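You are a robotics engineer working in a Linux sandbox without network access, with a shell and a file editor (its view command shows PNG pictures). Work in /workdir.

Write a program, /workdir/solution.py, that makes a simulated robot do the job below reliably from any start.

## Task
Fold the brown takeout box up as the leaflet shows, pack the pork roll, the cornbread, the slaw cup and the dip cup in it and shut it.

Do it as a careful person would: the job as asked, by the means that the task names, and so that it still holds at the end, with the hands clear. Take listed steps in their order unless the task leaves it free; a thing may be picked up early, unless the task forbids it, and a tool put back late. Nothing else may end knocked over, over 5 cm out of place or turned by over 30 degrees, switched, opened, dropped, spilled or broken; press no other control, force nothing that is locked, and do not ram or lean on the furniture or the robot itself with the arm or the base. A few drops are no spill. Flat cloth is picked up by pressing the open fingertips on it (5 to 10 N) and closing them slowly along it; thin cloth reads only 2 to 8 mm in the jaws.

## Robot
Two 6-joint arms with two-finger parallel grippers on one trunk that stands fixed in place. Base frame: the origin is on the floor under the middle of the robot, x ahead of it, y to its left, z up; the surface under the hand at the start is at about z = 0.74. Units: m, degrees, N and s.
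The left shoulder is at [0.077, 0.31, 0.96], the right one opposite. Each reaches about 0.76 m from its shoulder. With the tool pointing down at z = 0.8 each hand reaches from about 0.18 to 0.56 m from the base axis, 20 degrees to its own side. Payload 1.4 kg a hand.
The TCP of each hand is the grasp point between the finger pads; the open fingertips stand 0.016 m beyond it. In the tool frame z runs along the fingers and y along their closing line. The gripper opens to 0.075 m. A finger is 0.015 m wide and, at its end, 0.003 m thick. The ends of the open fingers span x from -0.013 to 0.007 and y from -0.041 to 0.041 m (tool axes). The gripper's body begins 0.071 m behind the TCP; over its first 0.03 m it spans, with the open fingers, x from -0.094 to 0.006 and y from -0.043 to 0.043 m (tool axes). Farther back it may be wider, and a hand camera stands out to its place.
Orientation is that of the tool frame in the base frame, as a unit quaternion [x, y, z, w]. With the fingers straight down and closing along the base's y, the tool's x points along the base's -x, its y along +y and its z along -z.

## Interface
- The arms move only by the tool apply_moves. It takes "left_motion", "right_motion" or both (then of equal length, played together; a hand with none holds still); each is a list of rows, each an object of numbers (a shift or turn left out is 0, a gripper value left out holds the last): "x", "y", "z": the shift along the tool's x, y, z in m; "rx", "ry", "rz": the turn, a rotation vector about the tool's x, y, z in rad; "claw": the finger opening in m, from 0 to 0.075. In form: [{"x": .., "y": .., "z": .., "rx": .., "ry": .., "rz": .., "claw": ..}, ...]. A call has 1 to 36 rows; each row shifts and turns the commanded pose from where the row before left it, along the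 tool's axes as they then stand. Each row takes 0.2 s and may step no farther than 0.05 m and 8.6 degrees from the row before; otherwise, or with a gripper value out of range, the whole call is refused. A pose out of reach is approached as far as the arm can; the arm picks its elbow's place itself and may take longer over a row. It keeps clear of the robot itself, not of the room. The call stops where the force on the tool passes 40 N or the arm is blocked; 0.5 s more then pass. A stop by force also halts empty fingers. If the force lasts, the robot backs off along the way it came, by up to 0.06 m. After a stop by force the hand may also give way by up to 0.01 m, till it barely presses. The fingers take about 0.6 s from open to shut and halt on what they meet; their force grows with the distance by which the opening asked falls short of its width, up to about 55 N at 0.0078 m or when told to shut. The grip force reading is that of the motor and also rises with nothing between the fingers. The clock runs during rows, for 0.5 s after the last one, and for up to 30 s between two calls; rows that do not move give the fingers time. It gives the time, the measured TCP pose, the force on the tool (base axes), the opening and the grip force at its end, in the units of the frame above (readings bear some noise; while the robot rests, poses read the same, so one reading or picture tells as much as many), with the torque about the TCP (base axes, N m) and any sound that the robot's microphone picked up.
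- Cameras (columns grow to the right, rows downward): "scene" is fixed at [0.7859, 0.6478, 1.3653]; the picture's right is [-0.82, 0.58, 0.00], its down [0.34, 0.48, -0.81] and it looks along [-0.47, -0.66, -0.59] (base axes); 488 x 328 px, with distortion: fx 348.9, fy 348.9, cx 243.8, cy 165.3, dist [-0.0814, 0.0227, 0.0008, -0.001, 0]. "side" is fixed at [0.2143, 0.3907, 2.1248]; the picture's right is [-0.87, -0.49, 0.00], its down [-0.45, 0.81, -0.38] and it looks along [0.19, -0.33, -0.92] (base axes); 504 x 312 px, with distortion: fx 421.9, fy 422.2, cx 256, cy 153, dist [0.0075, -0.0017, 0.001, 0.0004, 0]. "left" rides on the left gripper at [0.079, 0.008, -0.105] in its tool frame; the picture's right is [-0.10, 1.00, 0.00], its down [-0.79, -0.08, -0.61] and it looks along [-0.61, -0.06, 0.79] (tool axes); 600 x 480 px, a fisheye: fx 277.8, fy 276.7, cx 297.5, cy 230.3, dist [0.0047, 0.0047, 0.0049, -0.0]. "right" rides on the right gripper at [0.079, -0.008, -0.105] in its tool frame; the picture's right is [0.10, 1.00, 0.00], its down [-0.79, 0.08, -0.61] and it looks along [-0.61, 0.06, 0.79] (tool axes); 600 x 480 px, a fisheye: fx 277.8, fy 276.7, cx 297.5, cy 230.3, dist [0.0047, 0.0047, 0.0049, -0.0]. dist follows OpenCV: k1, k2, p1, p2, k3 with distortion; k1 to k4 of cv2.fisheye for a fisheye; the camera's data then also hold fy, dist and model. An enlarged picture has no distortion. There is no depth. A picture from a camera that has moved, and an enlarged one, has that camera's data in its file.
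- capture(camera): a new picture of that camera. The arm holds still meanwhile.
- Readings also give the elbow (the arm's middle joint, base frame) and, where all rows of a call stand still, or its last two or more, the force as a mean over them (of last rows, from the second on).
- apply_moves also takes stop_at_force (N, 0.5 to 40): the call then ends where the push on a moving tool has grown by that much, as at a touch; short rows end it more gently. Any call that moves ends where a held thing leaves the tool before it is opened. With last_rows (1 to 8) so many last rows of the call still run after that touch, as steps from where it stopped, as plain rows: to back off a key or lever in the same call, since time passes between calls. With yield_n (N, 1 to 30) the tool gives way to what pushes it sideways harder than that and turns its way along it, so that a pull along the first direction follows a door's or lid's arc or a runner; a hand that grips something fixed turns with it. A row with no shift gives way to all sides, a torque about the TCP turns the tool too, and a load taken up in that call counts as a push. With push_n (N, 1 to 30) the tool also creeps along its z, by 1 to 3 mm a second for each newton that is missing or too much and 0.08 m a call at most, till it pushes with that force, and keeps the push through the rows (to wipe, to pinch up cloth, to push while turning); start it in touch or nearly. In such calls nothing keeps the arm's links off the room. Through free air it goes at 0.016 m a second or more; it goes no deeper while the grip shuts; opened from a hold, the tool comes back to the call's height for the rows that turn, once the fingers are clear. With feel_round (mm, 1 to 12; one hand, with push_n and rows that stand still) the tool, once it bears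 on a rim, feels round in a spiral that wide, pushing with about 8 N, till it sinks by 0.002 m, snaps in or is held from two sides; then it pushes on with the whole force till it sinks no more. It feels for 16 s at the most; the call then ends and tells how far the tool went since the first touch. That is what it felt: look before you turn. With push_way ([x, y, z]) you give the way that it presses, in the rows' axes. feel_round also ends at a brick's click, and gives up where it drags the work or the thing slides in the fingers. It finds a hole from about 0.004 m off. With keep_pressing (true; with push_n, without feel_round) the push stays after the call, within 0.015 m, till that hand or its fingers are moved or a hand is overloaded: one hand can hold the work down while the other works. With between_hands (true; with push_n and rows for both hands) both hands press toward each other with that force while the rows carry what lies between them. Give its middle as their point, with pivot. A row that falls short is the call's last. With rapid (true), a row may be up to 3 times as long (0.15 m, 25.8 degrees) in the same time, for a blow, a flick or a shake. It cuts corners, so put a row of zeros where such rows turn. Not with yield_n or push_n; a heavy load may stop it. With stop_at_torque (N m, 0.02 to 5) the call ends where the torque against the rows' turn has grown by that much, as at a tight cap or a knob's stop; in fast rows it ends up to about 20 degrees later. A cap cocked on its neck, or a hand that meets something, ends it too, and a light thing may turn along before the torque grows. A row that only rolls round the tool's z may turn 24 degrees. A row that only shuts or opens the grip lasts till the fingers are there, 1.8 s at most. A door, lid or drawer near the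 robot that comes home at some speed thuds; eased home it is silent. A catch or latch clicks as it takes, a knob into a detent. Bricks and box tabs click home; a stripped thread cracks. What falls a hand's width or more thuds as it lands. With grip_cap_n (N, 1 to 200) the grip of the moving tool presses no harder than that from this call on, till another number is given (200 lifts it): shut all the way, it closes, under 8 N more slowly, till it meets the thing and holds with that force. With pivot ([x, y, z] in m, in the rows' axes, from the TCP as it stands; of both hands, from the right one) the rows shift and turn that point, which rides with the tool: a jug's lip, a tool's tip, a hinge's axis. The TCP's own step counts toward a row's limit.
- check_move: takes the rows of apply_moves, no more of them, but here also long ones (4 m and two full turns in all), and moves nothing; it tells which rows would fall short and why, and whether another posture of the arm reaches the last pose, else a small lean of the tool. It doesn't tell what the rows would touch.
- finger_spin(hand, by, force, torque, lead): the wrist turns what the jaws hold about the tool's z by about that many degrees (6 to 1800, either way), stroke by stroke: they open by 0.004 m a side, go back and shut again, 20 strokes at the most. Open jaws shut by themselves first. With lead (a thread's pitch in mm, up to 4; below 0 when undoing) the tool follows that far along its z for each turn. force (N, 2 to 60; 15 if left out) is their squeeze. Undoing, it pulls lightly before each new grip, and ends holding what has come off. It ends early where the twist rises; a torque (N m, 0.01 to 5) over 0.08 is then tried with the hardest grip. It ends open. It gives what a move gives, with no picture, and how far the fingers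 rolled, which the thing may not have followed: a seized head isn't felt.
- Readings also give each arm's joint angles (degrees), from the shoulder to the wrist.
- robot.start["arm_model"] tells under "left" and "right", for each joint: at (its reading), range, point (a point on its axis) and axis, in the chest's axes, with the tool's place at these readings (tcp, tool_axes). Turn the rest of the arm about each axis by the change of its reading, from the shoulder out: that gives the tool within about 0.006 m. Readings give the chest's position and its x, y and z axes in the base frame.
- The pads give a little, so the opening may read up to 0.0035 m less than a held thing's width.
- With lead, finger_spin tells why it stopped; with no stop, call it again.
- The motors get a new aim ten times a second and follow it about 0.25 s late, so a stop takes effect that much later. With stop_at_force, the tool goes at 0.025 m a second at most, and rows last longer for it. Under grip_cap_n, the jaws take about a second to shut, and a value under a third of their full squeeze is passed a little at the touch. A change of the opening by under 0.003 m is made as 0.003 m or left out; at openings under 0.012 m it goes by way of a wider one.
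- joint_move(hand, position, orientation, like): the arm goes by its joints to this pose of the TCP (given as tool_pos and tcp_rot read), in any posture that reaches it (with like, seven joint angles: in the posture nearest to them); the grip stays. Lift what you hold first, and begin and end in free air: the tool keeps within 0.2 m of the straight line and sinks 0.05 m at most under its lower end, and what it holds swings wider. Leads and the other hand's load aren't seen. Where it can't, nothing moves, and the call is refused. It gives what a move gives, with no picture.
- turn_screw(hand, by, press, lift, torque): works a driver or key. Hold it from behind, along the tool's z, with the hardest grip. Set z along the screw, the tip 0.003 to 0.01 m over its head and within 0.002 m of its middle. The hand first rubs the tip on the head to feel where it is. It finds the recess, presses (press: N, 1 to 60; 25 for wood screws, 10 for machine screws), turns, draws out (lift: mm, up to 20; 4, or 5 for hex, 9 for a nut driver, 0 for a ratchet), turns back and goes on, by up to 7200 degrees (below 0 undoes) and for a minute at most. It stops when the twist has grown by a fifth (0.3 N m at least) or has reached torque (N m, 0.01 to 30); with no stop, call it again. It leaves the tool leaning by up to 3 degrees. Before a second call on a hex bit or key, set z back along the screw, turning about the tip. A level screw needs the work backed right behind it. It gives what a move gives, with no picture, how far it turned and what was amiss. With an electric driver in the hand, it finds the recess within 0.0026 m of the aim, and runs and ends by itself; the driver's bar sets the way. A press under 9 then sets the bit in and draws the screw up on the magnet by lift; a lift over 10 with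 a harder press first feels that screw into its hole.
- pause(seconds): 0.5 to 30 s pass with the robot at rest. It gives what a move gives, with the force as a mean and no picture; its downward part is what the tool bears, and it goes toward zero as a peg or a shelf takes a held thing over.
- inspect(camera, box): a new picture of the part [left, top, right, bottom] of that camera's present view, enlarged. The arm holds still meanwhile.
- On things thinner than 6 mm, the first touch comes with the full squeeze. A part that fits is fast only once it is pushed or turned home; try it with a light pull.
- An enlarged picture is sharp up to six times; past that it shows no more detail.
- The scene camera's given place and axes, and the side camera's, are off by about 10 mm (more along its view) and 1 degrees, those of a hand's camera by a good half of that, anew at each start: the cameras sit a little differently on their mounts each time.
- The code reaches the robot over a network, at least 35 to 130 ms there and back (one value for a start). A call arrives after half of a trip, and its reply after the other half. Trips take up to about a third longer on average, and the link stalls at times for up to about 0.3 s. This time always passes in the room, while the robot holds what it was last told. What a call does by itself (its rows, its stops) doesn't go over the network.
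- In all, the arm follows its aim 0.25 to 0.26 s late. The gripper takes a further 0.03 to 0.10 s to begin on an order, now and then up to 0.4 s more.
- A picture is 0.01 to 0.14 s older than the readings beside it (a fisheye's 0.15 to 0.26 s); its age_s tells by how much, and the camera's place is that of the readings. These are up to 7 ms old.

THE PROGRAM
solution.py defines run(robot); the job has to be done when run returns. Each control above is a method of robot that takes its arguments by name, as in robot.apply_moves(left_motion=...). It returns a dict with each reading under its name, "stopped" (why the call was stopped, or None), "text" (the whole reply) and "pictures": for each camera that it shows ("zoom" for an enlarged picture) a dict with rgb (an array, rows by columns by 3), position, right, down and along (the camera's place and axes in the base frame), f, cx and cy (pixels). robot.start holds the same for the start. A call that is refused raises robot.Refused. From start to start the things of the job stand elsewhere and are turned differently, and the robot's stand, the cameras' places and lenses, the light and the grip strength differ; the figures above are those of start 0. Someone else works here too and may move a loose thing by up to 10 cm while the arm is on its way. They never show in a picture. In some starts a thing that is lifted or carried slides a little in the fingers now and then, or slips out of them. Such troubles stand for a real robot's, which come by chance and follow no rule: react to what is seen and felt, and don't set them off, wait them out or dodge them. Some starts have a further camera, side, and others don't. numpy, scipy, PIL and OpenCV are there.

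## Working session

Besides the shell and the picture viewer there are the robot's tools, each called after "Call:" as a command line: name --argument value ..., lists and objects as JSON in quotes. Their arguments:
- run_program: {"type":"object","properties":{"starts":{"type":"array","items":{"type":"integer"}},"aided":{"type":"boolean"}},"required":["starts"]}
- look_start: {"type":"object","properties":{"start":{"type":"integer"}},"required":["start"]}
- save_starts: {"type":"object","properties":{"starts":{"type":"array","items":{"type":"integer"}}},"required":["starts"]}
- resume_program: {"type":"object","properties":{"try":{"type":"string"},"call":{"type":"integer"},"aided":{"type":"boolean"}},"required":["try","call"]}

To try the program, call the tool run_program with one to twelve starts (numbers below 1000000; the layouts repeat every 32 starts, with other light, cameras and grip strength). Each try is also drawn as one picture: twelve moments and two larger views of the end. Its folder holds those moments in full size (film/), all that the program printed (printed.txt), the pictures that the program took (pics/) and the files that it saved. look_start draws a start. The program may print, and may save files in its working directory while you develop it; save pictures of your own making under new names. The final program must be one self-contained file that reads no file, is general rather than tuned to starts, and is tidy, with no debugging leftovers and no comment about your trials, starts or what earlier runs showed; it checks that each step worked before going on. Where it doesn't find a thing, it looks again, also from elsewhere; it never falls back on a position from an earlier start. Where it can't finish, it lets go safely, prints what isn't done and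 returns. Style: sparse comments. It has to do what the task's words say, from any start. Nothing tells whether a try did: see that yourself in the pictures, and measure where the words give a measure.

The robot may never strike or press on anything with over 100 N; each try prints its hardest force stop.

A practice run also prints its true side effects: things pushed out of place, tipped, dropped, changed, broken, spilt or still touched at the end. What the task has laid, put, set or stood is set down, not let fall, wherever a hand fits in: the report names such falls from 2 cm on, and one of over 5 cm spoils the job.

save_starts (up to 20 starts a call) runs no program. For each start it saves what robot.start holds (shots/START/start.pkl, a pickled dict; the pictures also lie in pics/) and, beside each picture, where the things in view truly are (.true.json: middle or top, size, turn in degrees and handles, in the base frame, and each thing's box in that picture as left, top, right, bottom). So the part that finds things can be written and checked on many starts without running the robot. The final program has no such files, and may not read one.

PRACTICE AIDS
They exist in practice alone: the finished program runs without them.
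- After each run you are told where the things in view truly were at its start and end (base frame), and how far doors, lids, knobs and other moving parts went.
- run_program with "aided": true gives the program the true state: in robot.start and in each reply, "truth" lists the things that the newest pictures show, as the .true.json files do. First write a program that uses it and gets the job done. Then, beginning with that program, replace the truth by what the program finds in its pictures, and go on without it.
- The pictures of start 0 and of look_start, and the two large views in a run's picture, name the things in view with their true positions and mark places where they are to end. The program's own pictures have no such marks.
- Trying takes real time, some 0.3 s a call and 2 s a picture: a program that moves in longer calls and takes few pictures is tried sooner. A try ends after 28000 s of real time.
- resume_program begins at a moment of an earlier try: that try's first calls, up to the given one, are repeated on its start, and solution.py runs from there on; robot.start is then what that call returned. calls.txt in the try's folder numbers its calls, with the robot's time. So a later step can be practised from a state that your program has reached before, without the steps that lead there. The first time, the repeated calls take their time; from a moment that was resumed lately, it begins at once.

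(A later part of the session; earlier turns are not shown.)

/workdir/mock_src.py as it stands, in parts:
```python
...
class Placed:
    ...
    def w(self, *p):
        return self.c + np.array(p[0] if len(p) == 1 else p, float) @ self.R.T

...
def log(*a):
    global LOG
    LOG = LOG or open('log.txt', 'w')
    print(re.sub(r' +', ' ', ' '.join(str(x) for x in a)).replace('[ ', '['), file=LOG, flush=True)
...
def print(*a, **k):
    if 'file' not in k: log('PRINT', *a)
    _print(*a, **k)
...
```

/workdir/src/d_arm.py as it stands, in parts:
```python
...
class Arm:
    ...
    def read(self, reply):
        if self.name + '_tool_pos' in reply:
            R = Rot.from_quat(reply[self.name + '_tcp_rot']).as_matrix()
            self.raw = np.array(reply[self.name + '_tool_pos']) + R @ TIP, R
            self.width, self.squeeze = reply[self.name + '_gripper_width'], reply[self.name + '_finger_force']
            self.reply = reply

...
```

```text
truly, parts that move: brown takeout box front wall turns from 90 (shut) to 0 (open) degrees: -0 at the start, -0.1 to 0.5 on the way, 0.2 at the end; brown takeout box right side turns from 90 (shut) to 0 (open) degrees: 0 at the start, 0 to 0.1 on the way, 0.1 at the end; brown takeout box wall top turns from 90 (shut) to 0 (open) degrees: -0 at the start, -0 to 6.4 on the way, 6.3 at the end; brown takeout box right front ear turns from 90 (shut) to 0 (open) degrees: -0 at the start, -0 to 0.8 on the way, 0.6 at the end; brown takeout box inner wall turns from 90 (shut) to 0 (open) degrees: -0 at the start, -1.4 to 0.4 on the way, 0.1 at the end; brown takeout box back wall turns from 90 (shut) to 0 (open) degrees: -0 at the start, -0 to 0.1 on the way, -0 at the end; brown takeout box left side turns from 90 (shut) to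 0 (open) degrees: 0 at the start, 0 to 1.2 on the way, 1.1 at the end; brown takeout box left front ear turns from 90 (shut) to 0 (open) degrees: -0 at the start, -0 to 0.5 on the way, 0.4 at the end

start 12: the program ran to its end; ended at 189 s after 143 calls; force stops 0; side effects: none; picture: runs/089_start12/film.png
truly, at the start (base frame, m): brown takeout box middle [0.282, -0.106, 0.741], turned 141.0 degrees; pork roll middle [0.557, 0.206, 0.759], turned 175.0 degrees; brown takeout box inside top [0.281, -0.108, 0.743], turned 141.0 degrees; cornbread middle [0.578, 0.048, 0.757], turned 26.0 degrees; slaw cup middle [0.7, 0.055, 0.76], turned -96.0 degrees; dip cup middle [0.404, 0.147, 0.756], turned -171.0 degrees; brown takeout box inner wall middle [0.395, 0.031, 0.741], turned to -0.0 degrees (shut 90.0, open 0.0); brown takeout box right front ear middle [0.258, 0.066, 0.741], turned to -0.0 degrees (shut 90.0, open 0.0); brown takeout box wall top middle [0.376, 0.008, 0.741], turned to -0.0 degrees (shut 90.0, open 0.0); brown takeout box front wall middle [0.357, -0.015, 0.741], turned to -0.0 degrees (shut 90.0, open 0.0); brown takeout box right side middle [0.183, -0.025, 0.741], turned to 0.0 degrees (shut 90.0, open 0.0); brown takeout box back wall middle [0.207, -0.198, 0.741], turned to -0.0 degrees (shut 90.0, open 0.0); brown takeout box left side middle [0.381, -0.187, 0.741], turned to 0.0 degrees (shut 90.0, open 0.0); brown takeout box right back ear middle [0.109, -0.116, 0.741], turned to 0.0 degrees (shut 90.0, open 0.0); brown takeout box left back ear middle [0.307, -0.278, 0.741], turned to 0.0 degrees (shut 90.0, open 0.0); brown takeout box left front ear middle [0.456, -0.096, 0.741], turned to -0.0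 degrees (shut 90.0, open 0.0)
truly, at the end (base frame, m): brown takeout box middle [0.272, -0.118, 0.741], turned 140.0 degrees; pork roll middle [0.557, 0.206, 0.759], turned 175.0 degrees; brown takeout box inside top [0.271, -0.119, 0.743], turned 140.0 degrees; cornbread middle [0.578, 0.048, 0.757], turned 26.0 degrees; slaw cup middle [0.7, 0.055, 0.76], turned -96.0 degrees; dip cup middle [0.404, 0.147, 0.756], turned -171.0 degrees; brown takeout box left side middle [0.369, -0.2, 0.751], turned to 20.6 degrees (shut 90.0, open 0.0); brown takeout box left front ear middle [0.445, -0.11, 0.751], turned to -0.0 degrees (shut 90.0, open 0.0); brown takeout box left back ear middle [0.293, -0.289, 0.751], turned to 0.1 degrees (shut 90.0, open 0.0); brown takeout box front wall middle [0.348, -0.028, 0.742], turned to 0.2 degrees (shut 90.0, open 0.0); brown takeout box back wall middle [0.196, -0.209, 0.741], turned to -0.0 degrees (shut 90.0, open 0.0); brown takeout box wall top middle [0.368, -0.005, 0.742], turned to 0.9 degrees (shut 90.0, open 0.0); brown takeout box inner wall middle [0.386, 0.018, 0.745], turned to 5.6 degrees (shut 90.0, open 0.0); leaflet middle [0.599, -0.322, 0.873], turned -141.0 degrees; brown takeout box left lid wing middle [0.211, -0.374, 0.742], turned to 0.0 degrees (shut 90.0, open 0.0); brown takeout box right side middle [0.174, -0.036, 0.742], turned to 0.1 degrees (shut 90.0, open 0.0)
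truly, parts that move: brown takeout box inner wall turns from 90 (shut) to 0 (open) degrees: -0 at the start, -0.2 to 5.7 on the way, 5.6 at the end; brown takeout box right front ear turns from 90 (shut) to 0 (open) degrees: -0 at the start, -0 to 0.2 on the way, 0.2 at the end; brown takeout box wall top turns from 90 (shut) to 0 (open) degrees: -0 at the start, -0 to 1.1 on the way, 0.9 at the end; brown takeout box front wall turns from 90 (shut) to 0 (open) degrees: -0 at the start, -0.1 to 0.2 on the way, 0.2 at the end; brown takeout box right side turns from 90 (shut) to 0 (open) degrees: 0 at the start, 0 to 0.1 on the way, 0.1 at the end; brown takeout box back wall turns from 90 (shut) to 0 (open) degrees: -0 at the start, -0 to 0.1 on the way, -0 at the end; brown takeout box left side turns from 90 (shut) to 0 (open) degrees: 0 at the start, 0 to 47.3 on the way, 20.6 at the end; brown takeout box right back ear turns from 90 (shut) to 0 (open) degrees: 0 at the start, 0 to 0.1 on the way, 0.1 at the end

start 17: the program ran to its end; ended at 211 s after 161 calls; force stops 0; side effects: none; picture: runs/089_start17/film.png
truly, at the start (base frame, m): brown takeout box middle [0.412, -0.213, 0.741], turned 175.0 degrees; pork roll middle [0.495, 0.037, 0.759], turned -2.0 degrees; brown takeout box inside top [0.412, -0.215, 0.743], turned 175.0 degrees; cornbread middle [0.349, 0.072, 0.757], turned 54.0 degrees; slaw cup middle [0.577, 0.185, 0.76], turned -172.0 degrees; dip cup middle [0.459, 0.211, 0.756], turned 15.0 degrees; brown takeout box right side middle [0.285, -0.203, 0.741], turned to 0.0 degrees (shut 90.0, open 0.0); brown takeout box right front ear middle [0.294, -0.086, 0.741], turned to -0.0 degrees (shut 90.0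, open 0.0); brown takeout box front wall middle [0.422, -0.095, 0.741], turned to -0.0 degrees (shut 90.0, open 0.0); brown takeout box wall top middle [0.424, -0.066, 0.741], turned to -0.0 degrees (shut 90.0, open 0.0); brown takeout box right back ear middle [0.275, -0.32, 0.741], turned to 0.0 degrees (shut 90.0, open 0.0); brown takeout box inner wall middle [0.426, -0.036, 0.741], turned to -0.0 degrees (shut 90.0, open 0.0); brown takeout box back wall middle [0.403, -0.331, 0.741], turned to -0.0 degrees (shut 90.0, open 0.0); brown takeout box left side middle [0.54, -0.223, 0.741], turned to 0.0 degrees (shut 90.0, open 0.0); brown takeout box left front ear middle [0.549, -0.106, 0.741], turned to -0.0 degrees (shut 90.0, open 0.0); brown takeout box right lid wing middle [0.276, -0.438, 0.741], turned to 0.0 degrees (shut 90.0, open 0.0)
truly, at the end (base frame, m): brown takeout box middle [0.405, -0.22, 0.741], turned 177.0 degrees; pork roll middle [0.495, 0.037, 0.759], turned -2.0 degrees; brown takeout box inside top [0.405, -0.222, 0.743], turned 177.0 degrees; cornbread middle [0.349, 0.072, 0.757], turned 54.0 degrees; slaw cup middle [0.577, 0.185, 0.76], turned -172.0 degrees; dip cup middle [0.459, 0.211, 0.756], turned 15.0 degrees; brown takeout box left side middle [0.533, -0.228, 0.744], turned to 4.5 degrees (shut 90.0, open 0.0); brown takeout box left back ear middle [0.526, -0.345, 0.744], turned to 0.0 degrees (shut 90.0, open 0.0); brown takeout box left front ear middle [0.54, -0.111, 0.744], turned to 0.1 degrees (shut 90.0, open 0.0); brown takeout box back wall middle [0.398, -0.338, 0.742], turned to 0.0 degrees (shut 90.0, open 0.0); brown takeout box front wall middle [0.412, -0.102, 0.742], turned to 0.4 degrees (shut 90.0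, open 0.0); brown takeout box wall top middle [0.414, -0.072, 0.742], turned to 8.7 degrees (shut 90.0, open 0.0); leaflet middle [0.758, -0.222, 0.873], turned -95.0 degrees; brown takeout box inner wall middle [0.416, -0.043, 0.747], turned to -1.1 degrees (shut 90.0, open 0.0); brown takeout box left lid wing middle [0.509, -0.462, 0.742], turned to 0.0 degrees (shut 90.0, open 0.0); brown takeout box right side middle [0.278, -0.212, 0.746], turned to 10.6 degrees (shut 90.0, open 0.0)
truly, parts that move: brown takeout box right side turns from 90 (shut) to 0 (open) degrees: 0 at the start, 0 to 10.6 on the way, 10.6 at the end; brown takeout box right front ear turns from 90 (shut) to 0 (open) degrees: -0 at the start, -0 to 0.1 on the way, 0.1 at the end; brown takeout box front wall turns from 90 (shut) to 0 (open) degrees: -0 at the start, -0.2 to 0.4 on the way, 0.4 at the end; brown takeout box wall top turns from 90 (shut) to 0 (open) degrees: -0 at the start, -0 to 8.7 on the way, 8.7 at the end; brown takeout box right back ear turns from 90 (shut) to 0 (open) degrees: 0 at the start, 0 to 0 on the way, 0 at the end; brown takeout box inner wall turns from 90 (shut) to 0 (open) degrees: -0 at the start, -1.3 to 1.3 on the way, -1.1 at the end; brown takeout box back wall turns from 90 (shut) to 0 (open) degrees: -0 at the start, -0 to 0.1 on the way, 0 at the end; brown takeout box left side turns from 90 (shut) to 0 (open) degrees: 0 at the start, 0 to 5.3 on the way, 4.5 at the end

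start 2: the program ran to its end; ended at 181 s after 133 calls; force stops 1, the hardest at 40 N; side effects: none; picture: runs/089_start2/film.png
truly, at the start (base frame, m): brown takeout box middle [0.401, -0.172, 0.741], turned 170.0 degrees; pork roll middle [0.318, 0.206, 0.759], turned -44.0 degrees; brown takeout box inside top [0.4, -0.173, 0.743], turned 170.0 degrees; cornbread middle [0.296, 0.055, 0.757], turned -118.0 degrees; slaw cup middle [0.565, 0.136, 0.76], turned 70.0 degrees; dip cup middle [0.423, 0.18, 0.756], turned 178.0 degrees; brown takeout box right side middle [0.274, -0.15, 0.741], turned to 0.0 degrees (shut 90.0, open 0.0); brown takeout box right front ear middle [0.294, -0.034, 0.741], turned to -0.0 degrees (shut 90.0, open 0.0); brown takeout box front wall middle [0.421, -0.055, 0.741], turned to -0.0 degrees (shut 90.0, open 0.0); brown takeout box right back ear middle [0.254, -0.266, 0.741], turned to 0.0 degrees (shut 90.0, open 0.0); brown takeout box wall top middle [0.426, -0.026, 0.741], turned to -0.0 degrees (shut 90.0, open 0.0); brown takeout box inner wall middle [0.431, 0.003, 0.741], turned to -0.0 degrees (shut 90.0, open 0.0); brown takeout box back wall middle [0.381, -0.288, 0.741], turned to -0.0 degrees (shut 90.0, open 0.0); brown takeout box left side middle [0.527, -0.193, 0.741], turned to 0.0 degrees (shut 90.0, open 0.0); brown takeout box left front ear middle [0.547, -0.077, 0.741], turned to -0.0 degrees (shut 90.0, open 0.0); brown takeout box right lid wing middle [0.245, -0.383, 0.741], turned to 0.0 degrees (shut 90.0, open 0.0)
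truly, at the end (base frame, m): brown takeout box middle [0.402, -0.174, 0.741], turned 170.0 degrees; pork roll middle [0.318, 0.206, 0.759], turned -44.0 degrees; brown takeout box inside top [0.401, -0.175, 0.743], turned 170.0 degrees; cornbread middle [0.296, 0.055, 0.757], turned -118.0 degrees; slaw cup middle [0.565, 0.136, 0.76], turned 70.0 degrees; dip cup middle [0.423, 0.18, 0.756], turned 178.0 degrees; brown takeout box left side middle [0.528, -0.195, 0.745], turned to 7.7 degrees (shut 90.0, open 0.0); brown takeout box left back ear middle [0.508, -0.311, 0.745], turned to 0.2 degrees (shut 90.0, open 0.0); brown takeout box back wall middle [0.382, -0.29, 0.742], turned to 0.0 degrees (shut 90.0, open 0.0); brown takeout box left front ear middle [0.547, -0.079, 0.745], turned to 0.1 degrees (shut 90.0, open 0.0); brown takeout box left lid wing middle [0.479, -0.425, 0.742], turned to 0.0 degrees (shut 90.0, open 0.0); leaflet middle [0.708, -0.36, 0.873], turned -99.0 degrees; brown takeout box front wall middle [0.421, -0.057, 0.742], turned to 0.1 degrees (shut 90.0, open 0.0); brown takeout box wall top middle [0.426, -0.028, 0.742], turned to 13.9 degrees (shut 90.0, open 0.0); brown takeout box lid middle [0.363, -0.402, 0.742], turned to -0.0 degrees (shut 90.0, open 0.0); brown takeout box inner wall middle [0.431, 0.001, 0.749], turned to -0.9 degrees (shut 90.0, open 0.0)
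truly, parts that move: brown takeout box right side turns from 90 (shut) to 0 (open) degrees: 0 at the start, 0 to 0 on the way, 0 at the end; brown takeout box right front ear turns from 90 (shut) to 0 (open) degrees: -0 at the start, -0 to 0.2 on the way, 0.2 at the end; brown takeout box front wall turns from 90 (shut) to 0 (open) degrees: -0 at the start, -0.4 to 0.3 on the way, 0.1 at the end; brown takeout box right back ear turns from 90 (shut) to 0 (open) degrees: 0 at the start, 0 to 0.2 on the way, 0.2 at the end; brown takeout box wall top turns from 90 (shut) to 0 (open) degrees: -0 at the start, -0 to 37.7 on the way, 13.9 at the end; brown takeout box inner wall turns from 90 (shut) to 0 (open) degrees: -0 at the start, -1.3 to 12.6 on the way, -0.9 at the end; brown takeout box back wall turns from 90 (shut) to 0 (open) degrees: -0 at the start, -0 to 0.1 on the way, 0 at the end; brown takeout box left side turns from 90 (shut) to 0 (open) degrees: 0 at the start, 0 to 7.7 on the way, 7.7 at the end

start 5: the program ran to its end; ended at 291 s after 231 calls; force stops 0; side effects: none; picture: runs/089_start5/film.png
truly, at the start (base frame, m): brown takeout box middle [0.412, -0.205, 0.741], turned 143.0 degrees; pork roll middle [0.384, 0.271, 0.759], turned 57.0 degrees; brown takeout box inside top [0.411, -0.207, 0.743], turned 143.0 degrees; cornbread middle [0.324, 0.106, 0.757], turned -144.0 degrees; slaw cup middle [0.645, 0.132, 0.76], turned 96.0 degrees; dip cup middle [0.46, 0.072, 0.756], turned 153.0 degrees; brown takeout box right side middle [0.31, -0.127, 0.741], turned to 0.0 degrees (shut 90.0, open 0.0); brown takeout box right front ear middle [0.382, -0.034, 0.741], turned to -0.0 degrees (shut 90.0, open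 0.0); brown takeout box right back ear middle [0.239, -0.221, 0.741], turned to 0.0 degrees (shut 90.0, open 0.0); brown takeout box front wall middle [0.484, -0.111, 0.741], turned to -0.0 degrees (shut 90.0, open 0.0); brown takeout box back wall middle [0.34, -0.299, 0.741], turned to -0.0 degrees (shut 90.0, open 0.0); brown takeout box wall top middle [0.502, -0.088, 0.741], turned to -0.0 degrees (shut 90.0, open 0.0); brown takeout box inner wall middle [0.52, -0.064, 0.741], turned to -0.0 degrees (shut 90.0, open 0.0); brown takeout box right lid wing middle [0.176, -0.32, 0.741], turned to 0.0 degrees (shut 90.0, open 0.0); brown takeout box left side middle [0.514, -0.283, 0.741], turned to 0.0 degrees (shut 90.0, open 0.0); brown takeout box lid middle [0.271, -0.389, 0.741], turned to -0.0 degrees (shut 90.0, open 0.0)
truly, at the end (base frame, m): brown takeout box middle [0.385, -0.176, 0.742], turned 143.0 degrees; pork roll middle [0.384, 0.271, 0.759], turned 57.0 degrees; brown takeout box inside top [0.384, -0.178, 0.743], turned 143.0 degrees; cornbread middle [0.324, 0.106, 0.757], turned -144.0 degrees; slaw cup middle [0.645, 0.132, 0.76], turned 96.0 degrees; dip cup middle [0.46, 0.072, 0.756], turned 153.0 degrees; brown takeout box left lid wing middle [0.338, -0.435, 0.742], turned to 0.6 degrees (shut 90.0, open 0.0); brown takeout box left back ear middle [0.415, -0.346, 0.751], turned to 0.1 degrees (shut 90.0, open 0.0); brown takeout box lid middle [0.246, -0.361, 0.741], turned to 0.0 degrees (shut 90.0, open 0.0); brown takeout box back wall middle [0.314, -0.271, 0.742], turned to -0.0 degrees (shut 90.0, open 0.0); brown takeout box lid flap middle [0.181, -0.448, 0.742], turned to 0.5 degrees (shut 90.0, open 0.0); brown takeout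 box left side middle [0.486, -0.252, 0.751], turned to 21.2 degrees (shut 90.0, open 0.0); brown takeout box right lid wing middle [0.15, -0.293, 0.741], turned to -0.0 degrees (shut 90.0, open 0.0); brown takeout box right back ear middle [0.212, -0.194, 0.742], turned to 0.3 degrees (shut 90.0, open 0.0); brown takeout box inner wall middle [0.491, -0.035, 0.747], turned to -0.9 degrees (shut 90.0, open 0.0); brown takeout box right front ear middle [0.353, -0.006, 0.742], turned to 0.2 degrees (shut 90.0, open 0.0)
truly, parts that move: brown takeout box right side turns from 90 (shut) to 0 (open) degrees: 0 at the start, 0 to 0.9 on the way, 0.9 at the end; brown takeout box right front ear turns from 90 (shut) to 0 (open) degrees: -0 at the start, -0 to 0.2 on the way, 0.2 at the end; brown takeout box right back ear turns from 90 (shut) to 0 (open) degrees: 0 at the start, 0 to 0.3 on the way, 0.3 at the end; brown takeout box front wall turns from 90 (shut) to 0 (open) degrees: -0 at the start, -0.1 to 0.2 on the way, 0.1 at the end; brown takeout box back wall turns from 90 (shut) to 0 (open) degrees: -0 at the start, -0.1 to 0.1 on the way, -0 at the end; brown takeout box wall top turns from 90 (shut) to 0 (open) degrees: -0 at the start, -0 to 10.2 on the way, 10.2 at the end; brown takeout box inner wall turns from 90 (shut) to 0 (open) degrees: -0 at the start, -1.3 to -0 on the way, -0.9 at the end; brown takeout box right lid wing turns from 90 (shut) to 0 (open) degrees: 0 at the start, 0 to 0 on the way, -0 at the end

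start 13: the program ran to its end; ended at 295 s after 223 calls; force stops 1, the hardest at 40 N; side effects: none; picture: runs/089_start13/film.png
truly, at the start (base frame, m): brown takeout box middle [0.377, -0.191, 0.741], turned 163.0 degrees; pork roll middle [0.382, 0.208, 0.759], turned -75.0 degrees; brown takeout box inside top [0.376, -0.193, 0.743], turned 163.0 degrees; cornbread middle [0.304, 0.086, 0.757], turned -40.0 degrees; slaw cup middle [0.593, 0.108, 0.76], turned -60.0 degrees; dip cup middle [0.645, 0.248, 0.756], turned 37.0 degrees; brown takeout box right side middle [0.254, -0.153, 0.741], turned to 0.0 degrees (shut 90.0, open 0.0); brown takeout box right front ear middle [0.289, -0.041, 0.741], turned to -0.0 degrees (shut 90.0, open 0.0); brown takeout box front wall middle [0.412, -0.078, 0.741], turned to -0.0 degrees (shut 90.0, open 0.0); brown takeout box wall top middle [0.421, -0.05, 0.741], turned to -0.0 degrees (shut 90.0, open 0.0); brown takeout box inner wall middle [0.429, -0.022, 0.741], turned to -0.0 degrees (shut 90.0, open 0.0); brown takeout box right back ear middle [0.22, -0.266, 0.741], turned to 0.0 degrees (shut 90.0, open 0.0); brown takeout box back wall middle [0.342, -0.304, 0.741], turned to -0.0 degrees (shut 90.0, open 0.0); brown takeout box left side middle [0.499, -0.229, 0.741], turned to 0.0 degrees (shut 90.0, open 0.0); brown takeout box left front ear middle [0.534, -0.117, 0.741], turned to -0.0 degrees (shut 90.0, open 0.0); brown takeout box left back ear middle [0.464, -0.342, 0.741], turned to 0.0 degrees (shut 90.0, open 0.0)
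truly, at the end (base frame, m): brown takeout box middle [0.386, -0.191, 0.741], turned 164.0 degrees; pork roll middle [0.382, 0.208, 0.759], turned -75.0 degrees; brown takeout box inside top [0.386, -0.193, 0.743], turned 164.0 degrees; cornbread middle [0.304, 0.086, 0.757], turned -40.0 degrees; slaw cup middle [0.593, 0.108, 0.76], turned -60.0 degrees; dip cup middle [0.645, 0.248, 0.756], turned 37.0 degrees; brown takeout box lid flap middle [0.291, -0.517, 0.743], turned to 2.9 degrees (shut 90.0, open 0.0); brown takeout box lid middle [0.322, -0.413, 0.742], turned to -0.0 degrees (shut 90.0, open 0.0); brown takeout box left lid wing middle [0.433, -0.449, 0.745], turned to 8.7 degrees (shut 90.0, open 0.0); brown takeout box right lid wing middle [0.208, -0.383, 0.742], turned to -0.0 degrees (shut 90.0, open 0.0); brown takeout box back wall middle [0.353, -0.304, 0.742], turned to 0.0 degrees (shut 90.0, open 0.0); brown takeout box left back ear middle [0.476, -0.34, 0.742], turned to 0.1 degrees (shut 90.0, open 0.0); brown takeout box right back ear middle [0.231, -0.268, 0.742], turned to 0.1 degrees (shut 90.0, open 0.0); brown takeout box left side middle [0.509, -0.227, 0.742], turned to 0.1 degrees (shut 90.0, open 0.0); brown takeout box right side middle [0.263, -0.155, 0.742], turned to 0.1 degrees (shut 90.0, open 0.0); brown takeout box inner wall middle [0.436, -0.021, 0.746], turned to -1.2 degrees (shut 90.0, open 0.0)
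truly, parts that move: brown takeout box right side turns from 90 (shut) to 0 (open) degrees: 0 at the start, 0 to 0.1 on the way, 0.1 at the end; brown takeout box right front ear turns from 90 (shut) to 0 (open) degrees: -0 at the start, -0 to 0.3 on the way, 0.3 at the end; brown takeout box front wall turns from 90 (shut) to 0 (open) degrees: -0 at the start, -0.1 to 0.2 on the way, 0.2 at the end; brown takeout box wall top turns from 90 (shut) to 0 (open) degrees: -0 at the start, -0 to 8.3 on the way, 8.3 at the end; brown takeout box inner wall turns from 90 (shut) to 0 (open) degrees: -0 at the start, -1.4 to -0 on the way, -1.2 at the end; brown takeout box right back ear turns from 90 (shut) to 0 (open) degrees: 0 at the start, 0 to 0.1 on the way, 0.1 at the end; brown takeout box back wall turns from 90 (shut) to 0 (open) degrees: -0 at the start, -0.1 to 0.1 on the way, 0 at the end; brown takeout box left side turns from 90 (shut) to 0 (open) degrees: 0 at the start, 0 to 0.8 on the way, 0.1 at the end

start 19: the program ran to its end; ended at 286 s after 205 calls; force stops 0; side effects: none; picture: runs/089_start19/film.png
truly, at the start (base frame, m): brown takeout box middle [0.455, -0.292, 0.741], turned -157.0 degrees; pork roll middle [0.374, 0.008, 0.759], turned 7.0 degrees; brown takeout box inside top [0.456, -0.294, 0.743], turned -157.0 degrees; cornbread middle [0.566, 0.09, 0.757], turned -13.0 degrees; slaw cup middle [0.511, 0.172, 0.76], turned -91.0 degrees; dip cup middle [0.4, 0.174, 0.756], turned -7.0 degrees; brown takeout box inner wall middle [0.386, -0.129, 0.741], turned to -0.0 degrees (shut 90.0, open 0.0); brown takeout box right front ear middle [0.291, -0.234, 0.741], turned to -0.0 degrees (shut 90.0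, open 0.0); brown takeout box wall top middle [0.397, -0.156, 0.741], turned to -0.0 degrees (shut 90.0, open 0.0); brown takeout box front wall middle [0.409, -0.183, 0.741], turned to -0.0 degrees (shut 90.0, open 0.0); brown takeout box right side middle [0.337, -0.342, 0.741], turned to 0.0 degrees (shut 90.0, open 0.0); brown takeout box left front ear middle [0.527, -0.134, 0.741], turned to -0.0 degrees (shut 90.0, open 0.0); brown takeout box left side middle [0.573, -0.242, 0.741], turned to 0.0 degrees (shut 90.0, open 0.0); brown takeout box right back ear middle [0.383, -0.45, 0.741], turned to 0.0 degrees (shut 90.0, open 0.0); brown takeout box back wall middle [0.501, -0.401, 0.741], turned to -0.0 degrees (shut 90.0, open 0.0); brown takeout box left back ear middle [0.619, -0.351, 0.741], turned to 0.0 degrees (shut 90.0, open 0.0)
truly, at the end (base frame, m): brown takeout box middle [0.434, -0.3, 0.742], turned -156.0 degrees; pork roll middle [0.374, 0.008, 0.759], turned 7.0 degrees; brown takeout box inside top [0.434, -0.302, 0.743], turned -156.0 degrees; cornbread middle [0.566, 0.09, 0.757], turned -13.0 degrees; slaw cup middle [0.511, 0.172, 0.76], turned -91.0 degrees; dip cup middle [0.4, 0.174, 0.756], turned -7.0 degrees; brown takeout box right lid wing middle [0.422, -0.563, 0.742], turned to 1.2 degrees (shut 90.0, open 0.0); brown takeout box right back ear middle [0.366, -0.46, 0.749], turned to -0.0 degrees (shut 90.0, open 0.0); brown takeout box lid middle [0.528, -0.511, 0.741], turned to 0.1 degrees (shut 90.0, open 0.0); brown takeout box back wall middle [0.482, -0.408, 0.742], turned to -0.1 degrees (shut 90.0, open 0.0); brown takeout box lid flap middle [0.573, -0.61, 0.742], turned to 0.2 degrees (shut 90.0, open 0.0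); brown takeout box right side middle [0.318, -0.352, 0.749], turned to 16.0 degrees (shut 90.0, open 0.0); brown takeout box left lid wing middle [0.637, -0.466, 0.742], turned to 0.1 degrees (shut 90.0, open 0.0); brown takeout box left back ear middle [0.598, -0.355, 0.742], turned to 0.2 degrees (shut 90.0, open 0.0); brown takeout box right front ear middle [0.27, -0.245, 0.749], turned to -0.0 degrees (shut 90.0, open 0.0); brown takeout box left side middle [0.551, -0.248, 0.742], turned to 0.1 degrees (shut 90.0, open 0.0)
truly, parts that move: brown takeout box inner wall turns from 90 (shut) to 0 (open) degrees: -0 at the start, -1.3 to -0 on the way, -1.2 at the end; brown takeout box right front ear turns from 90 (shut) to 0 (open) degrees: -0 at the start, -0 to 0.1 on the way, -0 at the end; brown takeout box wall top turns from 90 (shut) to 0 (open) degrees: -0 at the start, -0 to 5.9 on the way, 5.9 at the end; brown takeout box front wall turns from 90 (shut) to 0 (open) degrees: -0 at the start, -0.1 to 0.3 on the way, 0.1 at the end; brown takeout box right side turns from 90 (shut) to 0 (open) degrees: 0 at the start, 0 to 16 on the way, 16 at the end; brown takeout box left front ear turns from 90 (shut) to 0 (open) degrees: -0 at the start, -0 to 0.5 on the way, 0.5 at the end; brown takeout box left side turns from 90 (shut) to 0 (open) degrees: 0 at the start, 0 to 1.5 on the way, 0.1 at the end; brown takeout box right back ear turns from 90 (shut) to 0 (open) degrees: 0 at the start, 0 to 0 on the way, -0 at the end

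start 21: the program ran to its end; ended at 262 s after 203 calls; force stops 0; side effects: none; picture: runs/089_start21/film.png
truly, at the start (base frame, m): brown takeout box middle [0.431, -0.234, 0.741], turned 158.0 degrees; pork roll middle [0.47, 0.246, 0.759], turned -88.0 degrees; brown takeout box inside top [0.43, -0.235, 0.743], turned 158.0 degrees; cornbread middle [0.472, 0.067, 0.757], turned -177.0 degrees; slaw cup middle [0.568, 0.14, 0.76], turned -71.0 degrees; dip cup middle [0.581, -0.006, 0.756], turned 109.0 degrees; brown takeout box right side middle [0.312, -0.187, 0.741], turned to 0.0 degrees (shut 90.0, open 0.0); brown takeout box right front ear middle [0.355, -0.077, 0.741], turned to -0.0 degrees (shut 90.0, open 0.0); brown takeout box right back ear middle [0.269, -0.296, 0.741], turned to 0.0 degrees (shut 90.0, open 0.0); brown takeout box front wall middle [0.474, -0.124, 0.741], turned to -0.0 degrees (shut 90.0, open 0.0); brown takeout box wall top middle [0.485, -0.096, 0.741], turned to -0.0 degrees (shut 90.0, open 0.0); brown takeout box inner wall middle [0.496, -0.069, 0.741], turned to -0.0 degrees (shut 90.0, open 0.0); brown takeout box back wall middle [0.387, -0.344, 0.741], turned to -0.0 degrees (shut 90.0, open 0.0); brown takeout box right lid wing middle [0.235, -0.409, 0.741], turned to 0.0 degrees (shut 90.0, open 0.0); brown takeout box left side middle [0.55, -0.281, 0.741], turned to 0.0 degrees (shut 90.0, open 0.0); brown takeout box left front ear middle [0.593, -0.171, 0.741], turned to -0.0 degrees (shut 90.0, open 0.0)
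truly, at the end (base frame, m): brown takeout box middle [0.427, -0.241, 0.742], turned 159.0 degrees; pork roll middle [0.47, 0.246, 0.759], turned -88.0 degrees; brown takeout box inside top [0.426, -0.242, 0.743], turned 159.0 degrees; cornbread middle [0.472, 0.067, 0.757], turned -177.0 degrees; slaw cup middle [0.568, 0.14, 0.76], turned -71.0 degrees; dip cup middle [0.581, -0.006, 0.756], turned 109.0 degrees; brown takeout box left lid wing middle [0.453, -0.502, 0.743], turned to 2.9 degrees (shut 90.0, open 0.0); brown takeout box lid middle [0.344, -0.457, 0.741], turned to 0.0 degrees (shut 90.0, open 0.0); brown takeout box left back ear middle [0.504, -0.397, 0.744], turned to 0.1 degrees (shut 90.0, open 0.0); brown takeout box lid flap middle [0.305, -0.557, 0.747], turned to 13.3 degrees (shut 90.0, open 0.0); brown takeout box back wall middle [0.384, -0.351, 0.742], turned to -0.0 degrees (shut 90.0, open 0.0); brown takeout box right lid wing middle [0.233, -0.418, 0.741], turned to -0.0 degrees (shut 90.0, open 0.0); brown takeout box left side middle [0.547, -0.287, 0.744], turned to 4.3 degrees (shut 90.0, open 0.0); brown takeout box right back ear middle [0.265, -0.305, 0.742], turned to 0.1 degrees (shut 90.0, open 0.0); brown takeout box right side middle [0.307, -0.195, 0.742], turned to 0.1 degrees (shut 90.0, open 0.0); brown takeout box left front ear middle [0.589, -0.177, 0.744], turned to 0.2 degrees (shut 90.0, open 0.0)
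truly, parts that move: brown takeout box right side turns from 90 (shut) to 0 (open) degrees: 0 at the start, 0 to 0.1 on the way, 0.1 at the end; brown takeout box right front ear turns from 90 (shut) to 0 (open) degrees: -0 at the start, -0 to 0.1 on the way, 0.1 at the end; brown takeout box right back ear turns from 90 (shut) to 0 (open) degrees: 0 at the start, 0 to 0.1 on the way, 0.1 at the end; brown takeout box front wall turns from 90 (shut) to 0 (open) degrees: -0 at the start, -0.1 to 0.3 on the way, 0.3 at the end; brown takeout box wall top turns from 90 (shut) to 0 (open) degrees: -0 at the start, -0 to 5.5 on the way, 5.5 at the end; brown takeout box inner wall turns from 90 (shut) to 0 (open) degrees: -0 at the start, -1.4 to 0.1 on the way, -1.3 at the end; brown takeout box back wall turns from 90 (shut) to 0 (open) degrees: -0 at the start, -0.1 to 0.1 on the way, -0 at the end; brown takeout box right lid wing turns from 90 (shut) to 0 (open) degrees: 0 at the start, 0 to 0 on the way, -0 at the end

start 26: the program ran to its end; ended at 256 s after 198 calls; force stops 0; side effects: none; picture: runs/089_start26/film.png
truly, at the start (base frame, m): brown takeout box middle [0.45, -0.268, 0.741], turned -176.0 degrees; pork roll middle [0.556, 0.166, 0.759], turned 110.0 degrees; brown takeout box inside top [0.45, -0.27, 0.743], turned -176.0 degrees; cornbread middle [0.453, 0.097, 0.757], turned -37.0 degrees; slaw cup middle [0.411, 0.004, 0.76], turned 97.0 degrees; dip cup middle [0.408, 0.227, 0.756], turned 21.0 degrees; brown takeout box right front ear middle [0.314, -0.16, 0.741], turned to -0.0 degrees (shut 90.0, open 0.0); brown takeout box front wall middle [0.441, -0.15, 0.741], turned to -0.0 degrees (shut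 90.0, open 0.0); brown takeout box wall top middle [0.439, -0.12, 0.741], turned to -0.0 degrees (shut 90.0, open 0.0); brown takeout box inner wall middle [0.437, -0.091, 0.741], turned to -0.0 degrees (shut 90.0, open 0.0); brown takeout box right side middle [0.323, -0.278, 0.741], turned to 0.0 degrees (shut 90.0, open 0.0); brown takeout box left front ear middle [0.569, -0.141, 0.741], turned to -0.0 degrees (shut 90.0, open 0.0); brown takeout box right back ear middle [0.332, -0.395, 0.741], turned to 0.0 degrees (shut 90.0, open 0.0); brown takeout box left side middle [0.578, -0.258, 0.741], turned to 0.0 degrees (shut 90.0, open 0.0); brown takeout box back wall middle [0.459, -0.386, 0.741], turned to -0.0 degrees (shut 90.0, open 0.0); brown takeout box left back ear middle [0.587, -0.376, 0.741], turned to 0.0 degrees (shut 90.0, open 0.0)
truly, at the end (base frame, m): brown takeout box middle [0.448, -0.274, 0.742], turned -178.0 degrees; pork roll middle [0.556, 0.166, 0.759], turned 110.0 degrees; brown takeout box inside top [0.448, -0.276, 0.743], turned -178.0 degrees; cornbread middle [0.453, 0.097, 0.757], turned -37.0 degrees; slaw cup middle [0.411, 0.004, 0.76], turned 97.0 degrees; dip cup middle [0.408, 0.227, 0.756], turned 21.0 degrees; brown takeout box right lid wing middle [0.34, -0.513, 0.748], turned to 18.9 degrees (shut 90.0, open 0.0); brown takeout box right back ear middle [0.325, -0.396, 0.749], turned to 0.0 degrees (shut 90.0, open 0.0); brown takeout box lid middle [0.456, -0.505, 0.741], turned to 0.0 degrees (shut 90.0, open 0.0); brown takeout box lid flap middle [0.46, -0.613, 0.748], turned to 15.9 degrees (shut 90.0, open 0.0); brown takeout box back wall middle [0.452, -0.392, 0.742], turned to -0.0 degrees (shut 90.0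, open 0.0); brown takeout box right side middle [0.321, -0.279, 0.749], turned to 15.6 degrees (shut 90.0, open 0.0); brown takeout box left lid wing middle [0.574, -0.504, 0.742], turned to 0.3 degrees (shut 90.0, open 0.0); brown takeout box left back ear middle [0.58, -0.387, 0.742], turned to 0.0 degrees (shut 90.0, open 0.0); brown takeout box left side middle [0.576, -0.269, 0.742], turned to 0.1 degrees (shut 90.0, open 0.0); brown takeout box right front ear middle [0.317, -0.161, 0.749], turned to 0.1 degrees (shut 90.0, open 0.0)
truly, parts that move: brown takeout box right front ear turns from 90 (shut) to 0 (open) degrees: -0 at the start, -0 to 0.1 on the way, 0.1 at the end; brown takeout box front wall turns from 90 (shut) to 0 (open) degrees: -0 at the start, -0.1 to 0.2 on the way, -0 at the end; brown takeout box wall top turns from 90 (shut) to 0 (open) degrees: -0 at the start, -0 to 3.8 on the way, 3.3 at the end; brown takeout box inner wall turns from 90 (shut) to 0 (open) degrees: -0 at the start, -1.4 to -0 on the way, -1.1 at the end; brown takeout box right side turns from 90 (shut) to 0 (open) degrees: 0 at the start, 0 to 38.5 on the way, 15.6 at the end; brown takeout box left front ear turns from 90 (shut) to 0 (open) degrees: -0 at the start, -0 to 0.3 on the way, 0.3 at the end; brown takeout box right back ear turns from 90 (shut) to 0 (open) degrees: 0 at the start, 0 to 0 on the way, 0 at the end; brown takeout box left side turns from 90 (shut) to 0 (open) degrees: 0 at the start, 0 to 0.1 on the way, 0.1 at the end

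start 30: the program ran to its end; ended at 257 s after 178 calls; force stops 0; side effects: none; picture: runs/089_start30/film.png
truly, at the start (base frame, m): brown takeout box middle [0.473, -0.165, 0.741], turned 155.0 degrees; pork roll middle [0.501, 0.198, 0.759], turned 10.0 degrees; brown takeout box inside top [0.472, -0.167, 0.743], turned 155.0 degrees; cornbread middle [0.383, 0.078, 0.757], turned -144.0 degrees; slaw cup middle [0.608, 0.094, 0.76], turned -156.0 degrees; dip cup middle [0.374, 0.161, 0.756], turned -102.0 degrees; brown takeout box right side middle [0.357, -0.11, 0.741], turned to 0.0 degrees (shut 90.0, open 0.0); brown takeout box right back ear middle [0.307, -0.217, 0.741], turned to 0.0 degrees (shut 90.0, open 0.0); brown takeout box right front ear middle [0.407, -0.004, 0.741], turned to -0.0 degrees (shut 90.0, open 0.0); brown takeout box back wall middle [0.422, -0.272, 0.741], turned to -0.0 degrees (shut 90.0, open 0.0); brown takeout box right lid wing middle [0.266, -0.327, 0.741], turned to 0.0 degrees (shut 90.0, open 0.0); brown takeout box front wall middle [0.523, -0.058, 0.741], turned to -0.0 degrees (shut 90.0, open 0.0); brown takeout box wall top middle [0.536, -0.031, 0.741], turned to -0.0 degrees (shut 90.0, open 0.0); brown takeout box lid middle [0.374, -0.374, 0.741], turned to 0.0 degrees (shut 90.0, open 0.0); brown takeout box inner wall middle [0.548, -0.005, 0.741], turned to -0.0 degrees (shut 90.0, open 0.0); brown takeout box left side middle [0.588, -0.22, 0.741], turned to 0.0 degrees (shut 90.0, open 0.0)
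truly, at the end (base frame, m): brown takeout box middle [0.468, -0.163, 0.741], turned 155.0 degrees; pork roll middle [0.501, 0.198, 0.759], turned 10.0 degrees; brown takeout box inside top [0.467, -0.164, 0.743], turned 155.0 degrees; cornbread middle [0.383, 0.078, 0.757], turned -144.0 degrees; slaw cup middle [0.608, 0.094, 0.76], turned -156.0 degrees; dip cup middle [0.374, 0.161, 0.756], turned -102.0 degrees; brown takeout box inner wall middle [0.544, -0.003, 0.747], turned to 10.6 degrees (shut 90.0, open 0.0); brown takeout box wall top middle [0.532, -0.029, 0.742], turned to 0.3 degrees (shut 90.0, open 0.0); brown takeout box left side middle [0.584, -0.218, 0.742], turned to 0.1 degrees (shut 90.0, open 0.0); brown takeout box front wall middle [0.519, -0.056, 0.742], turned to 0.3 degrees (shut 90.0, open 0.0); brown takeout box left back ear middle [0.533, -0.324, 0.742], turned to 0.2 degrees (shut 90.0, open 0.0); brown takeout box right front ear middle [0.404, -0.002, 0.749], turned to -0.0 degrees (shut 90.0, open 0.0); brown takeout box back wall middle [0.417, -0.269, 0.741], turned to 0.0 degrees (shut 90.0, open 0.0); brown takeout box left front ear middle [0.634, -0.111, 0.742], turned to 0.3 degrees (shut 90.0, open 0.0); brown takeout box left lid wing middle [0.474, -0.425, 0.742], turned to 0.0 degrees (shut 90.0, open 0.0); brown takeout box right side middle [0.353, -0.108, 0.749], turned to 15.9 degrees (shut 90.0, open 0.0)
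truly, parts that move: brown takeout box right side turns from 90 (shut) to 0 (open) degrees: 0 at the start, 0 to 15.9 on the way, 15.9 at the end; brown takeout box right back ear turns from 90 (shut) to 0 (open) degrees: 0 at the start, 0 to 0.1 on the way, 0.1 at the end; brown takeout box right front ear turns from 90 (shut) to 0 (open) degrees: -0 at the start, -0 to -0 on the way, -0 at the end; brown takeout box back wall turns from 90 (shut) to 0 (open) degrees: -0 at the start, -0.1 to 0.1 on the way, 0 at the end; brown takeout box right lid wing turns from 90 (shut) to 0 (open) degrees: 0 at the start, 0 to 0 on the way, 0 at the end; brown takeout box front wall turns from 90 (shut) to 0 (open) degrees: -0 at the start, -0.1 to 0.4 on the way, 0.3 at the end; brown takeout box wall top turns from 90 (shut) to 0 (open) degrees: -0 at the start, -0 to 13.8 on the way, 0.3 at the end; brown takeout box lid turns from 90 (shut) to 0 (open) degrees: 0 at the start, -0.1 to 0 on the way, -0 at the end
```

```bash
cd /workdir; python3 - <<'E'
import re,glob,collections
import numpy as np
R=collections.defaultdict(list)
for d in sorted(glob.glob('runs/089_start*')):
    L=open(d+'/log.txt').read().split('\n'); cur={}
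    for l in L:
        m=re.match(r' nip (\S+) (.+?) (left|right) level (\S+) top (\d+) \[(.*?)\]',l)
        if m: cur=dict(p=abs(float(m[6].split()[1])))
        g=re.match(r' \d+ (\w+) A \((\S+) (\S+)\) B \((\S+) (\S+)\) phi (\S+) w (\S+) sq (\S+)',l)
        if g: cur[g[1]]=[float(v) for v in g.groups()[1:]]
        if l.startswith('FAILED'): cur['F']=1
        if l.startswith('RES'):
            t=l.split(); name=''.join(w[0] for w in t[2:-2]) if len(t)>5 else t[2]
            c,tp=cur.get('close',[0]*7),cur.get('top',[0]*7)
            R[t[1]].append((d[14:],name,int(t[-2]),int(t[-1]),cur['p'],c[5],c[6],tp[5],tp[6],cur.get('F',0)))
for v in 'ABCD':
    for lo,hi in((-5,2),(3,12)):
        rs=[r for r in R[v] if lo<=r[2]<=hi]
        print(v,(lo,hi),len(rs),'mean gain %.1f'%np.mean([r[3]-r[2] for r in rs]),'ok',sum(r[3]-r[2]>=3 for r in rs),'|',' '.join('%s%s:%d>%d,p%.0f,%.0f/%.0f%s'%(r[0],r[1][:2],r[2],r[3],r[4]*10,r[5],r[6],'F'*r[9]) for r in rs) if lo<0 else '')
E
grep -h "40 N\|force" runs/089_start2/log.txt runs/089_start13/log.txt | cut -c1-200 | head -4
```

```text
A (-5, 2) 20 mean gain 2.0 ok 7 | 13to:0>2,p0,64/4 13to:1>2,p0,64/4 13to:2>8,p0,64/5 17to:0>0,p6,62/2 19nw:0>0,p5,51/4 19nw:0>0,p5,51/4 21fl:0>13,p0,50/4 21to:2>6,p0,63/4 26fl:0>4,p3,50/3 3to:1>5,p0,64/7 30to:0>1,p5,62/4 30fa:1>0,p4,59/4 5to:0>3,p1,64/6 5to:2>6,p0,63/7 7to:0>1,p0,63/3 7to:1>1,p0,63/4 7fw:1>0,p4,50/3 9fa:0>0,p3,59/3F 9ne:1>0,p5,58/1 9nw:0>0,p3,50/3
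A (3, 12) 5 mean gain 5.2 ok 3 | 
B (-5, 2) 23 mean gain 1.4 ok 4 | 12to:0>0,p0,68/8 13fa:0>0,p0,0/0F 13fa:0>0,p0,64/7 13fa:0>0,p0,64/4 17ne:0>11,p1,65/6 17to:2>9,p3,65/8 19to:0>1,p0,65/5 19to:1>1,p0,67/4 19to:1>6,p0,65/5 2fa:0>1,p0,64/7 21to:0>0,p0,68/5 21to:1>2,p0,68/7 21fa:2>4,p0,64/9 26to:0>3,p0,67/4 26to:2>3,p0,68/6 3fa:0>1,p0,65/6 30to:0>0,p5,67/6 5ne:0>0,p0,65/6 5ne:1>0,p0,64/5 5ne:0>1,p0,65/8 7ne:0>0,p0,64/7 9nw:0>0,p0,58/7 9fa:0>0,p3,64/7
B (3, 12) 4 mean gain 2.2 ok 2 | 
C (-5, 2) 22 mean gain 5.5 ok 12 | 12fa:0>9,p0,65/6 13fw:0>0,p0,56/7 13fw:1>3,p0,56/7 17fa:0>4,p0,67/4 19ne:0>8,p1,62/7 19fa:0>0,p0,67/3 2to:0>8,p0,61/7 2fa:1>8,p0,65/9 21fa:0>2,p0,65/7 21fa:1>3,p0,65/5 21fw:1>3,p0,55/4 26ne:0>8,p0,67/4 26nw:2>19,p5,56/9 3to:0>0,p0,68/7 30ne:0>8,p3,64/6 30fa:1>0,p4,65/5 5fa:0>10,p0,61/5 7fa:0>10,p0,61/5 7fw:2>0,p4,55/7 9to:0>9,p0,67/6 9fl:0>16,p0,54/8 9nw:-1>0,p3,55/6
C (3, 12) 8 mean gain 5.8 ok 6 | 
D (-5, 2) 22 mean gain 0.6 ok 1 | 12to:1>0,p0,66/7 13fl:0>3,p0,56/4 17to:0>1,p5,66/3 19fa:0>0,p0,64/2F 19fa:-1>1,p0,64/4F 19nw:0>1,p4,56/0 2fa:0>1,p0,65/6F 21fw:0>1,p0,56/0 21fw:0>1,p0,56/0 26nw:0>0,p5,56/2 26nw:0>2,p5,55/0 3fa:0>0,p0,65/5 3fa:1>1,p0,65/6 30fa:0>1,p4,64/2F 30to:1>0,p5,67/4 5fw:0>1,p0,57/4 5fw:1>0,p3,56/5 5fw:0>1,p4,57/4 7fw:0>1,p4,56/0 7to:1>1,p0,66/7 9ne:0>0,p5,64/0 9ne:0>1,p5,64/2
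D (3, 12) 3 mean gain -0.3 ok 0 | 
 !! 88 apply_moves stopped in row 5 (right hand): the force on the tool passed its limit at 40 N (the readings are from after the stop); the commanded pose is now the measured one
FAILED the right arm was held up (stopped in row 5 (right hand): the force on the tool passed its limit at 40 N (the readings are from after the stop); the commanded pose is now the measured one)
 !! 83 apply_moves stopped in row 4 (right hand): the force on the tool passed its limit at 40 N (the readings are from after the stop); the commanded pose is now the measured one
FAILED the right arm was held up (stopped in row 4 (right hand): the force on the tool passed its limit at 40 N (the readings are from after the stop); the commanded pose is now the measured one)
```

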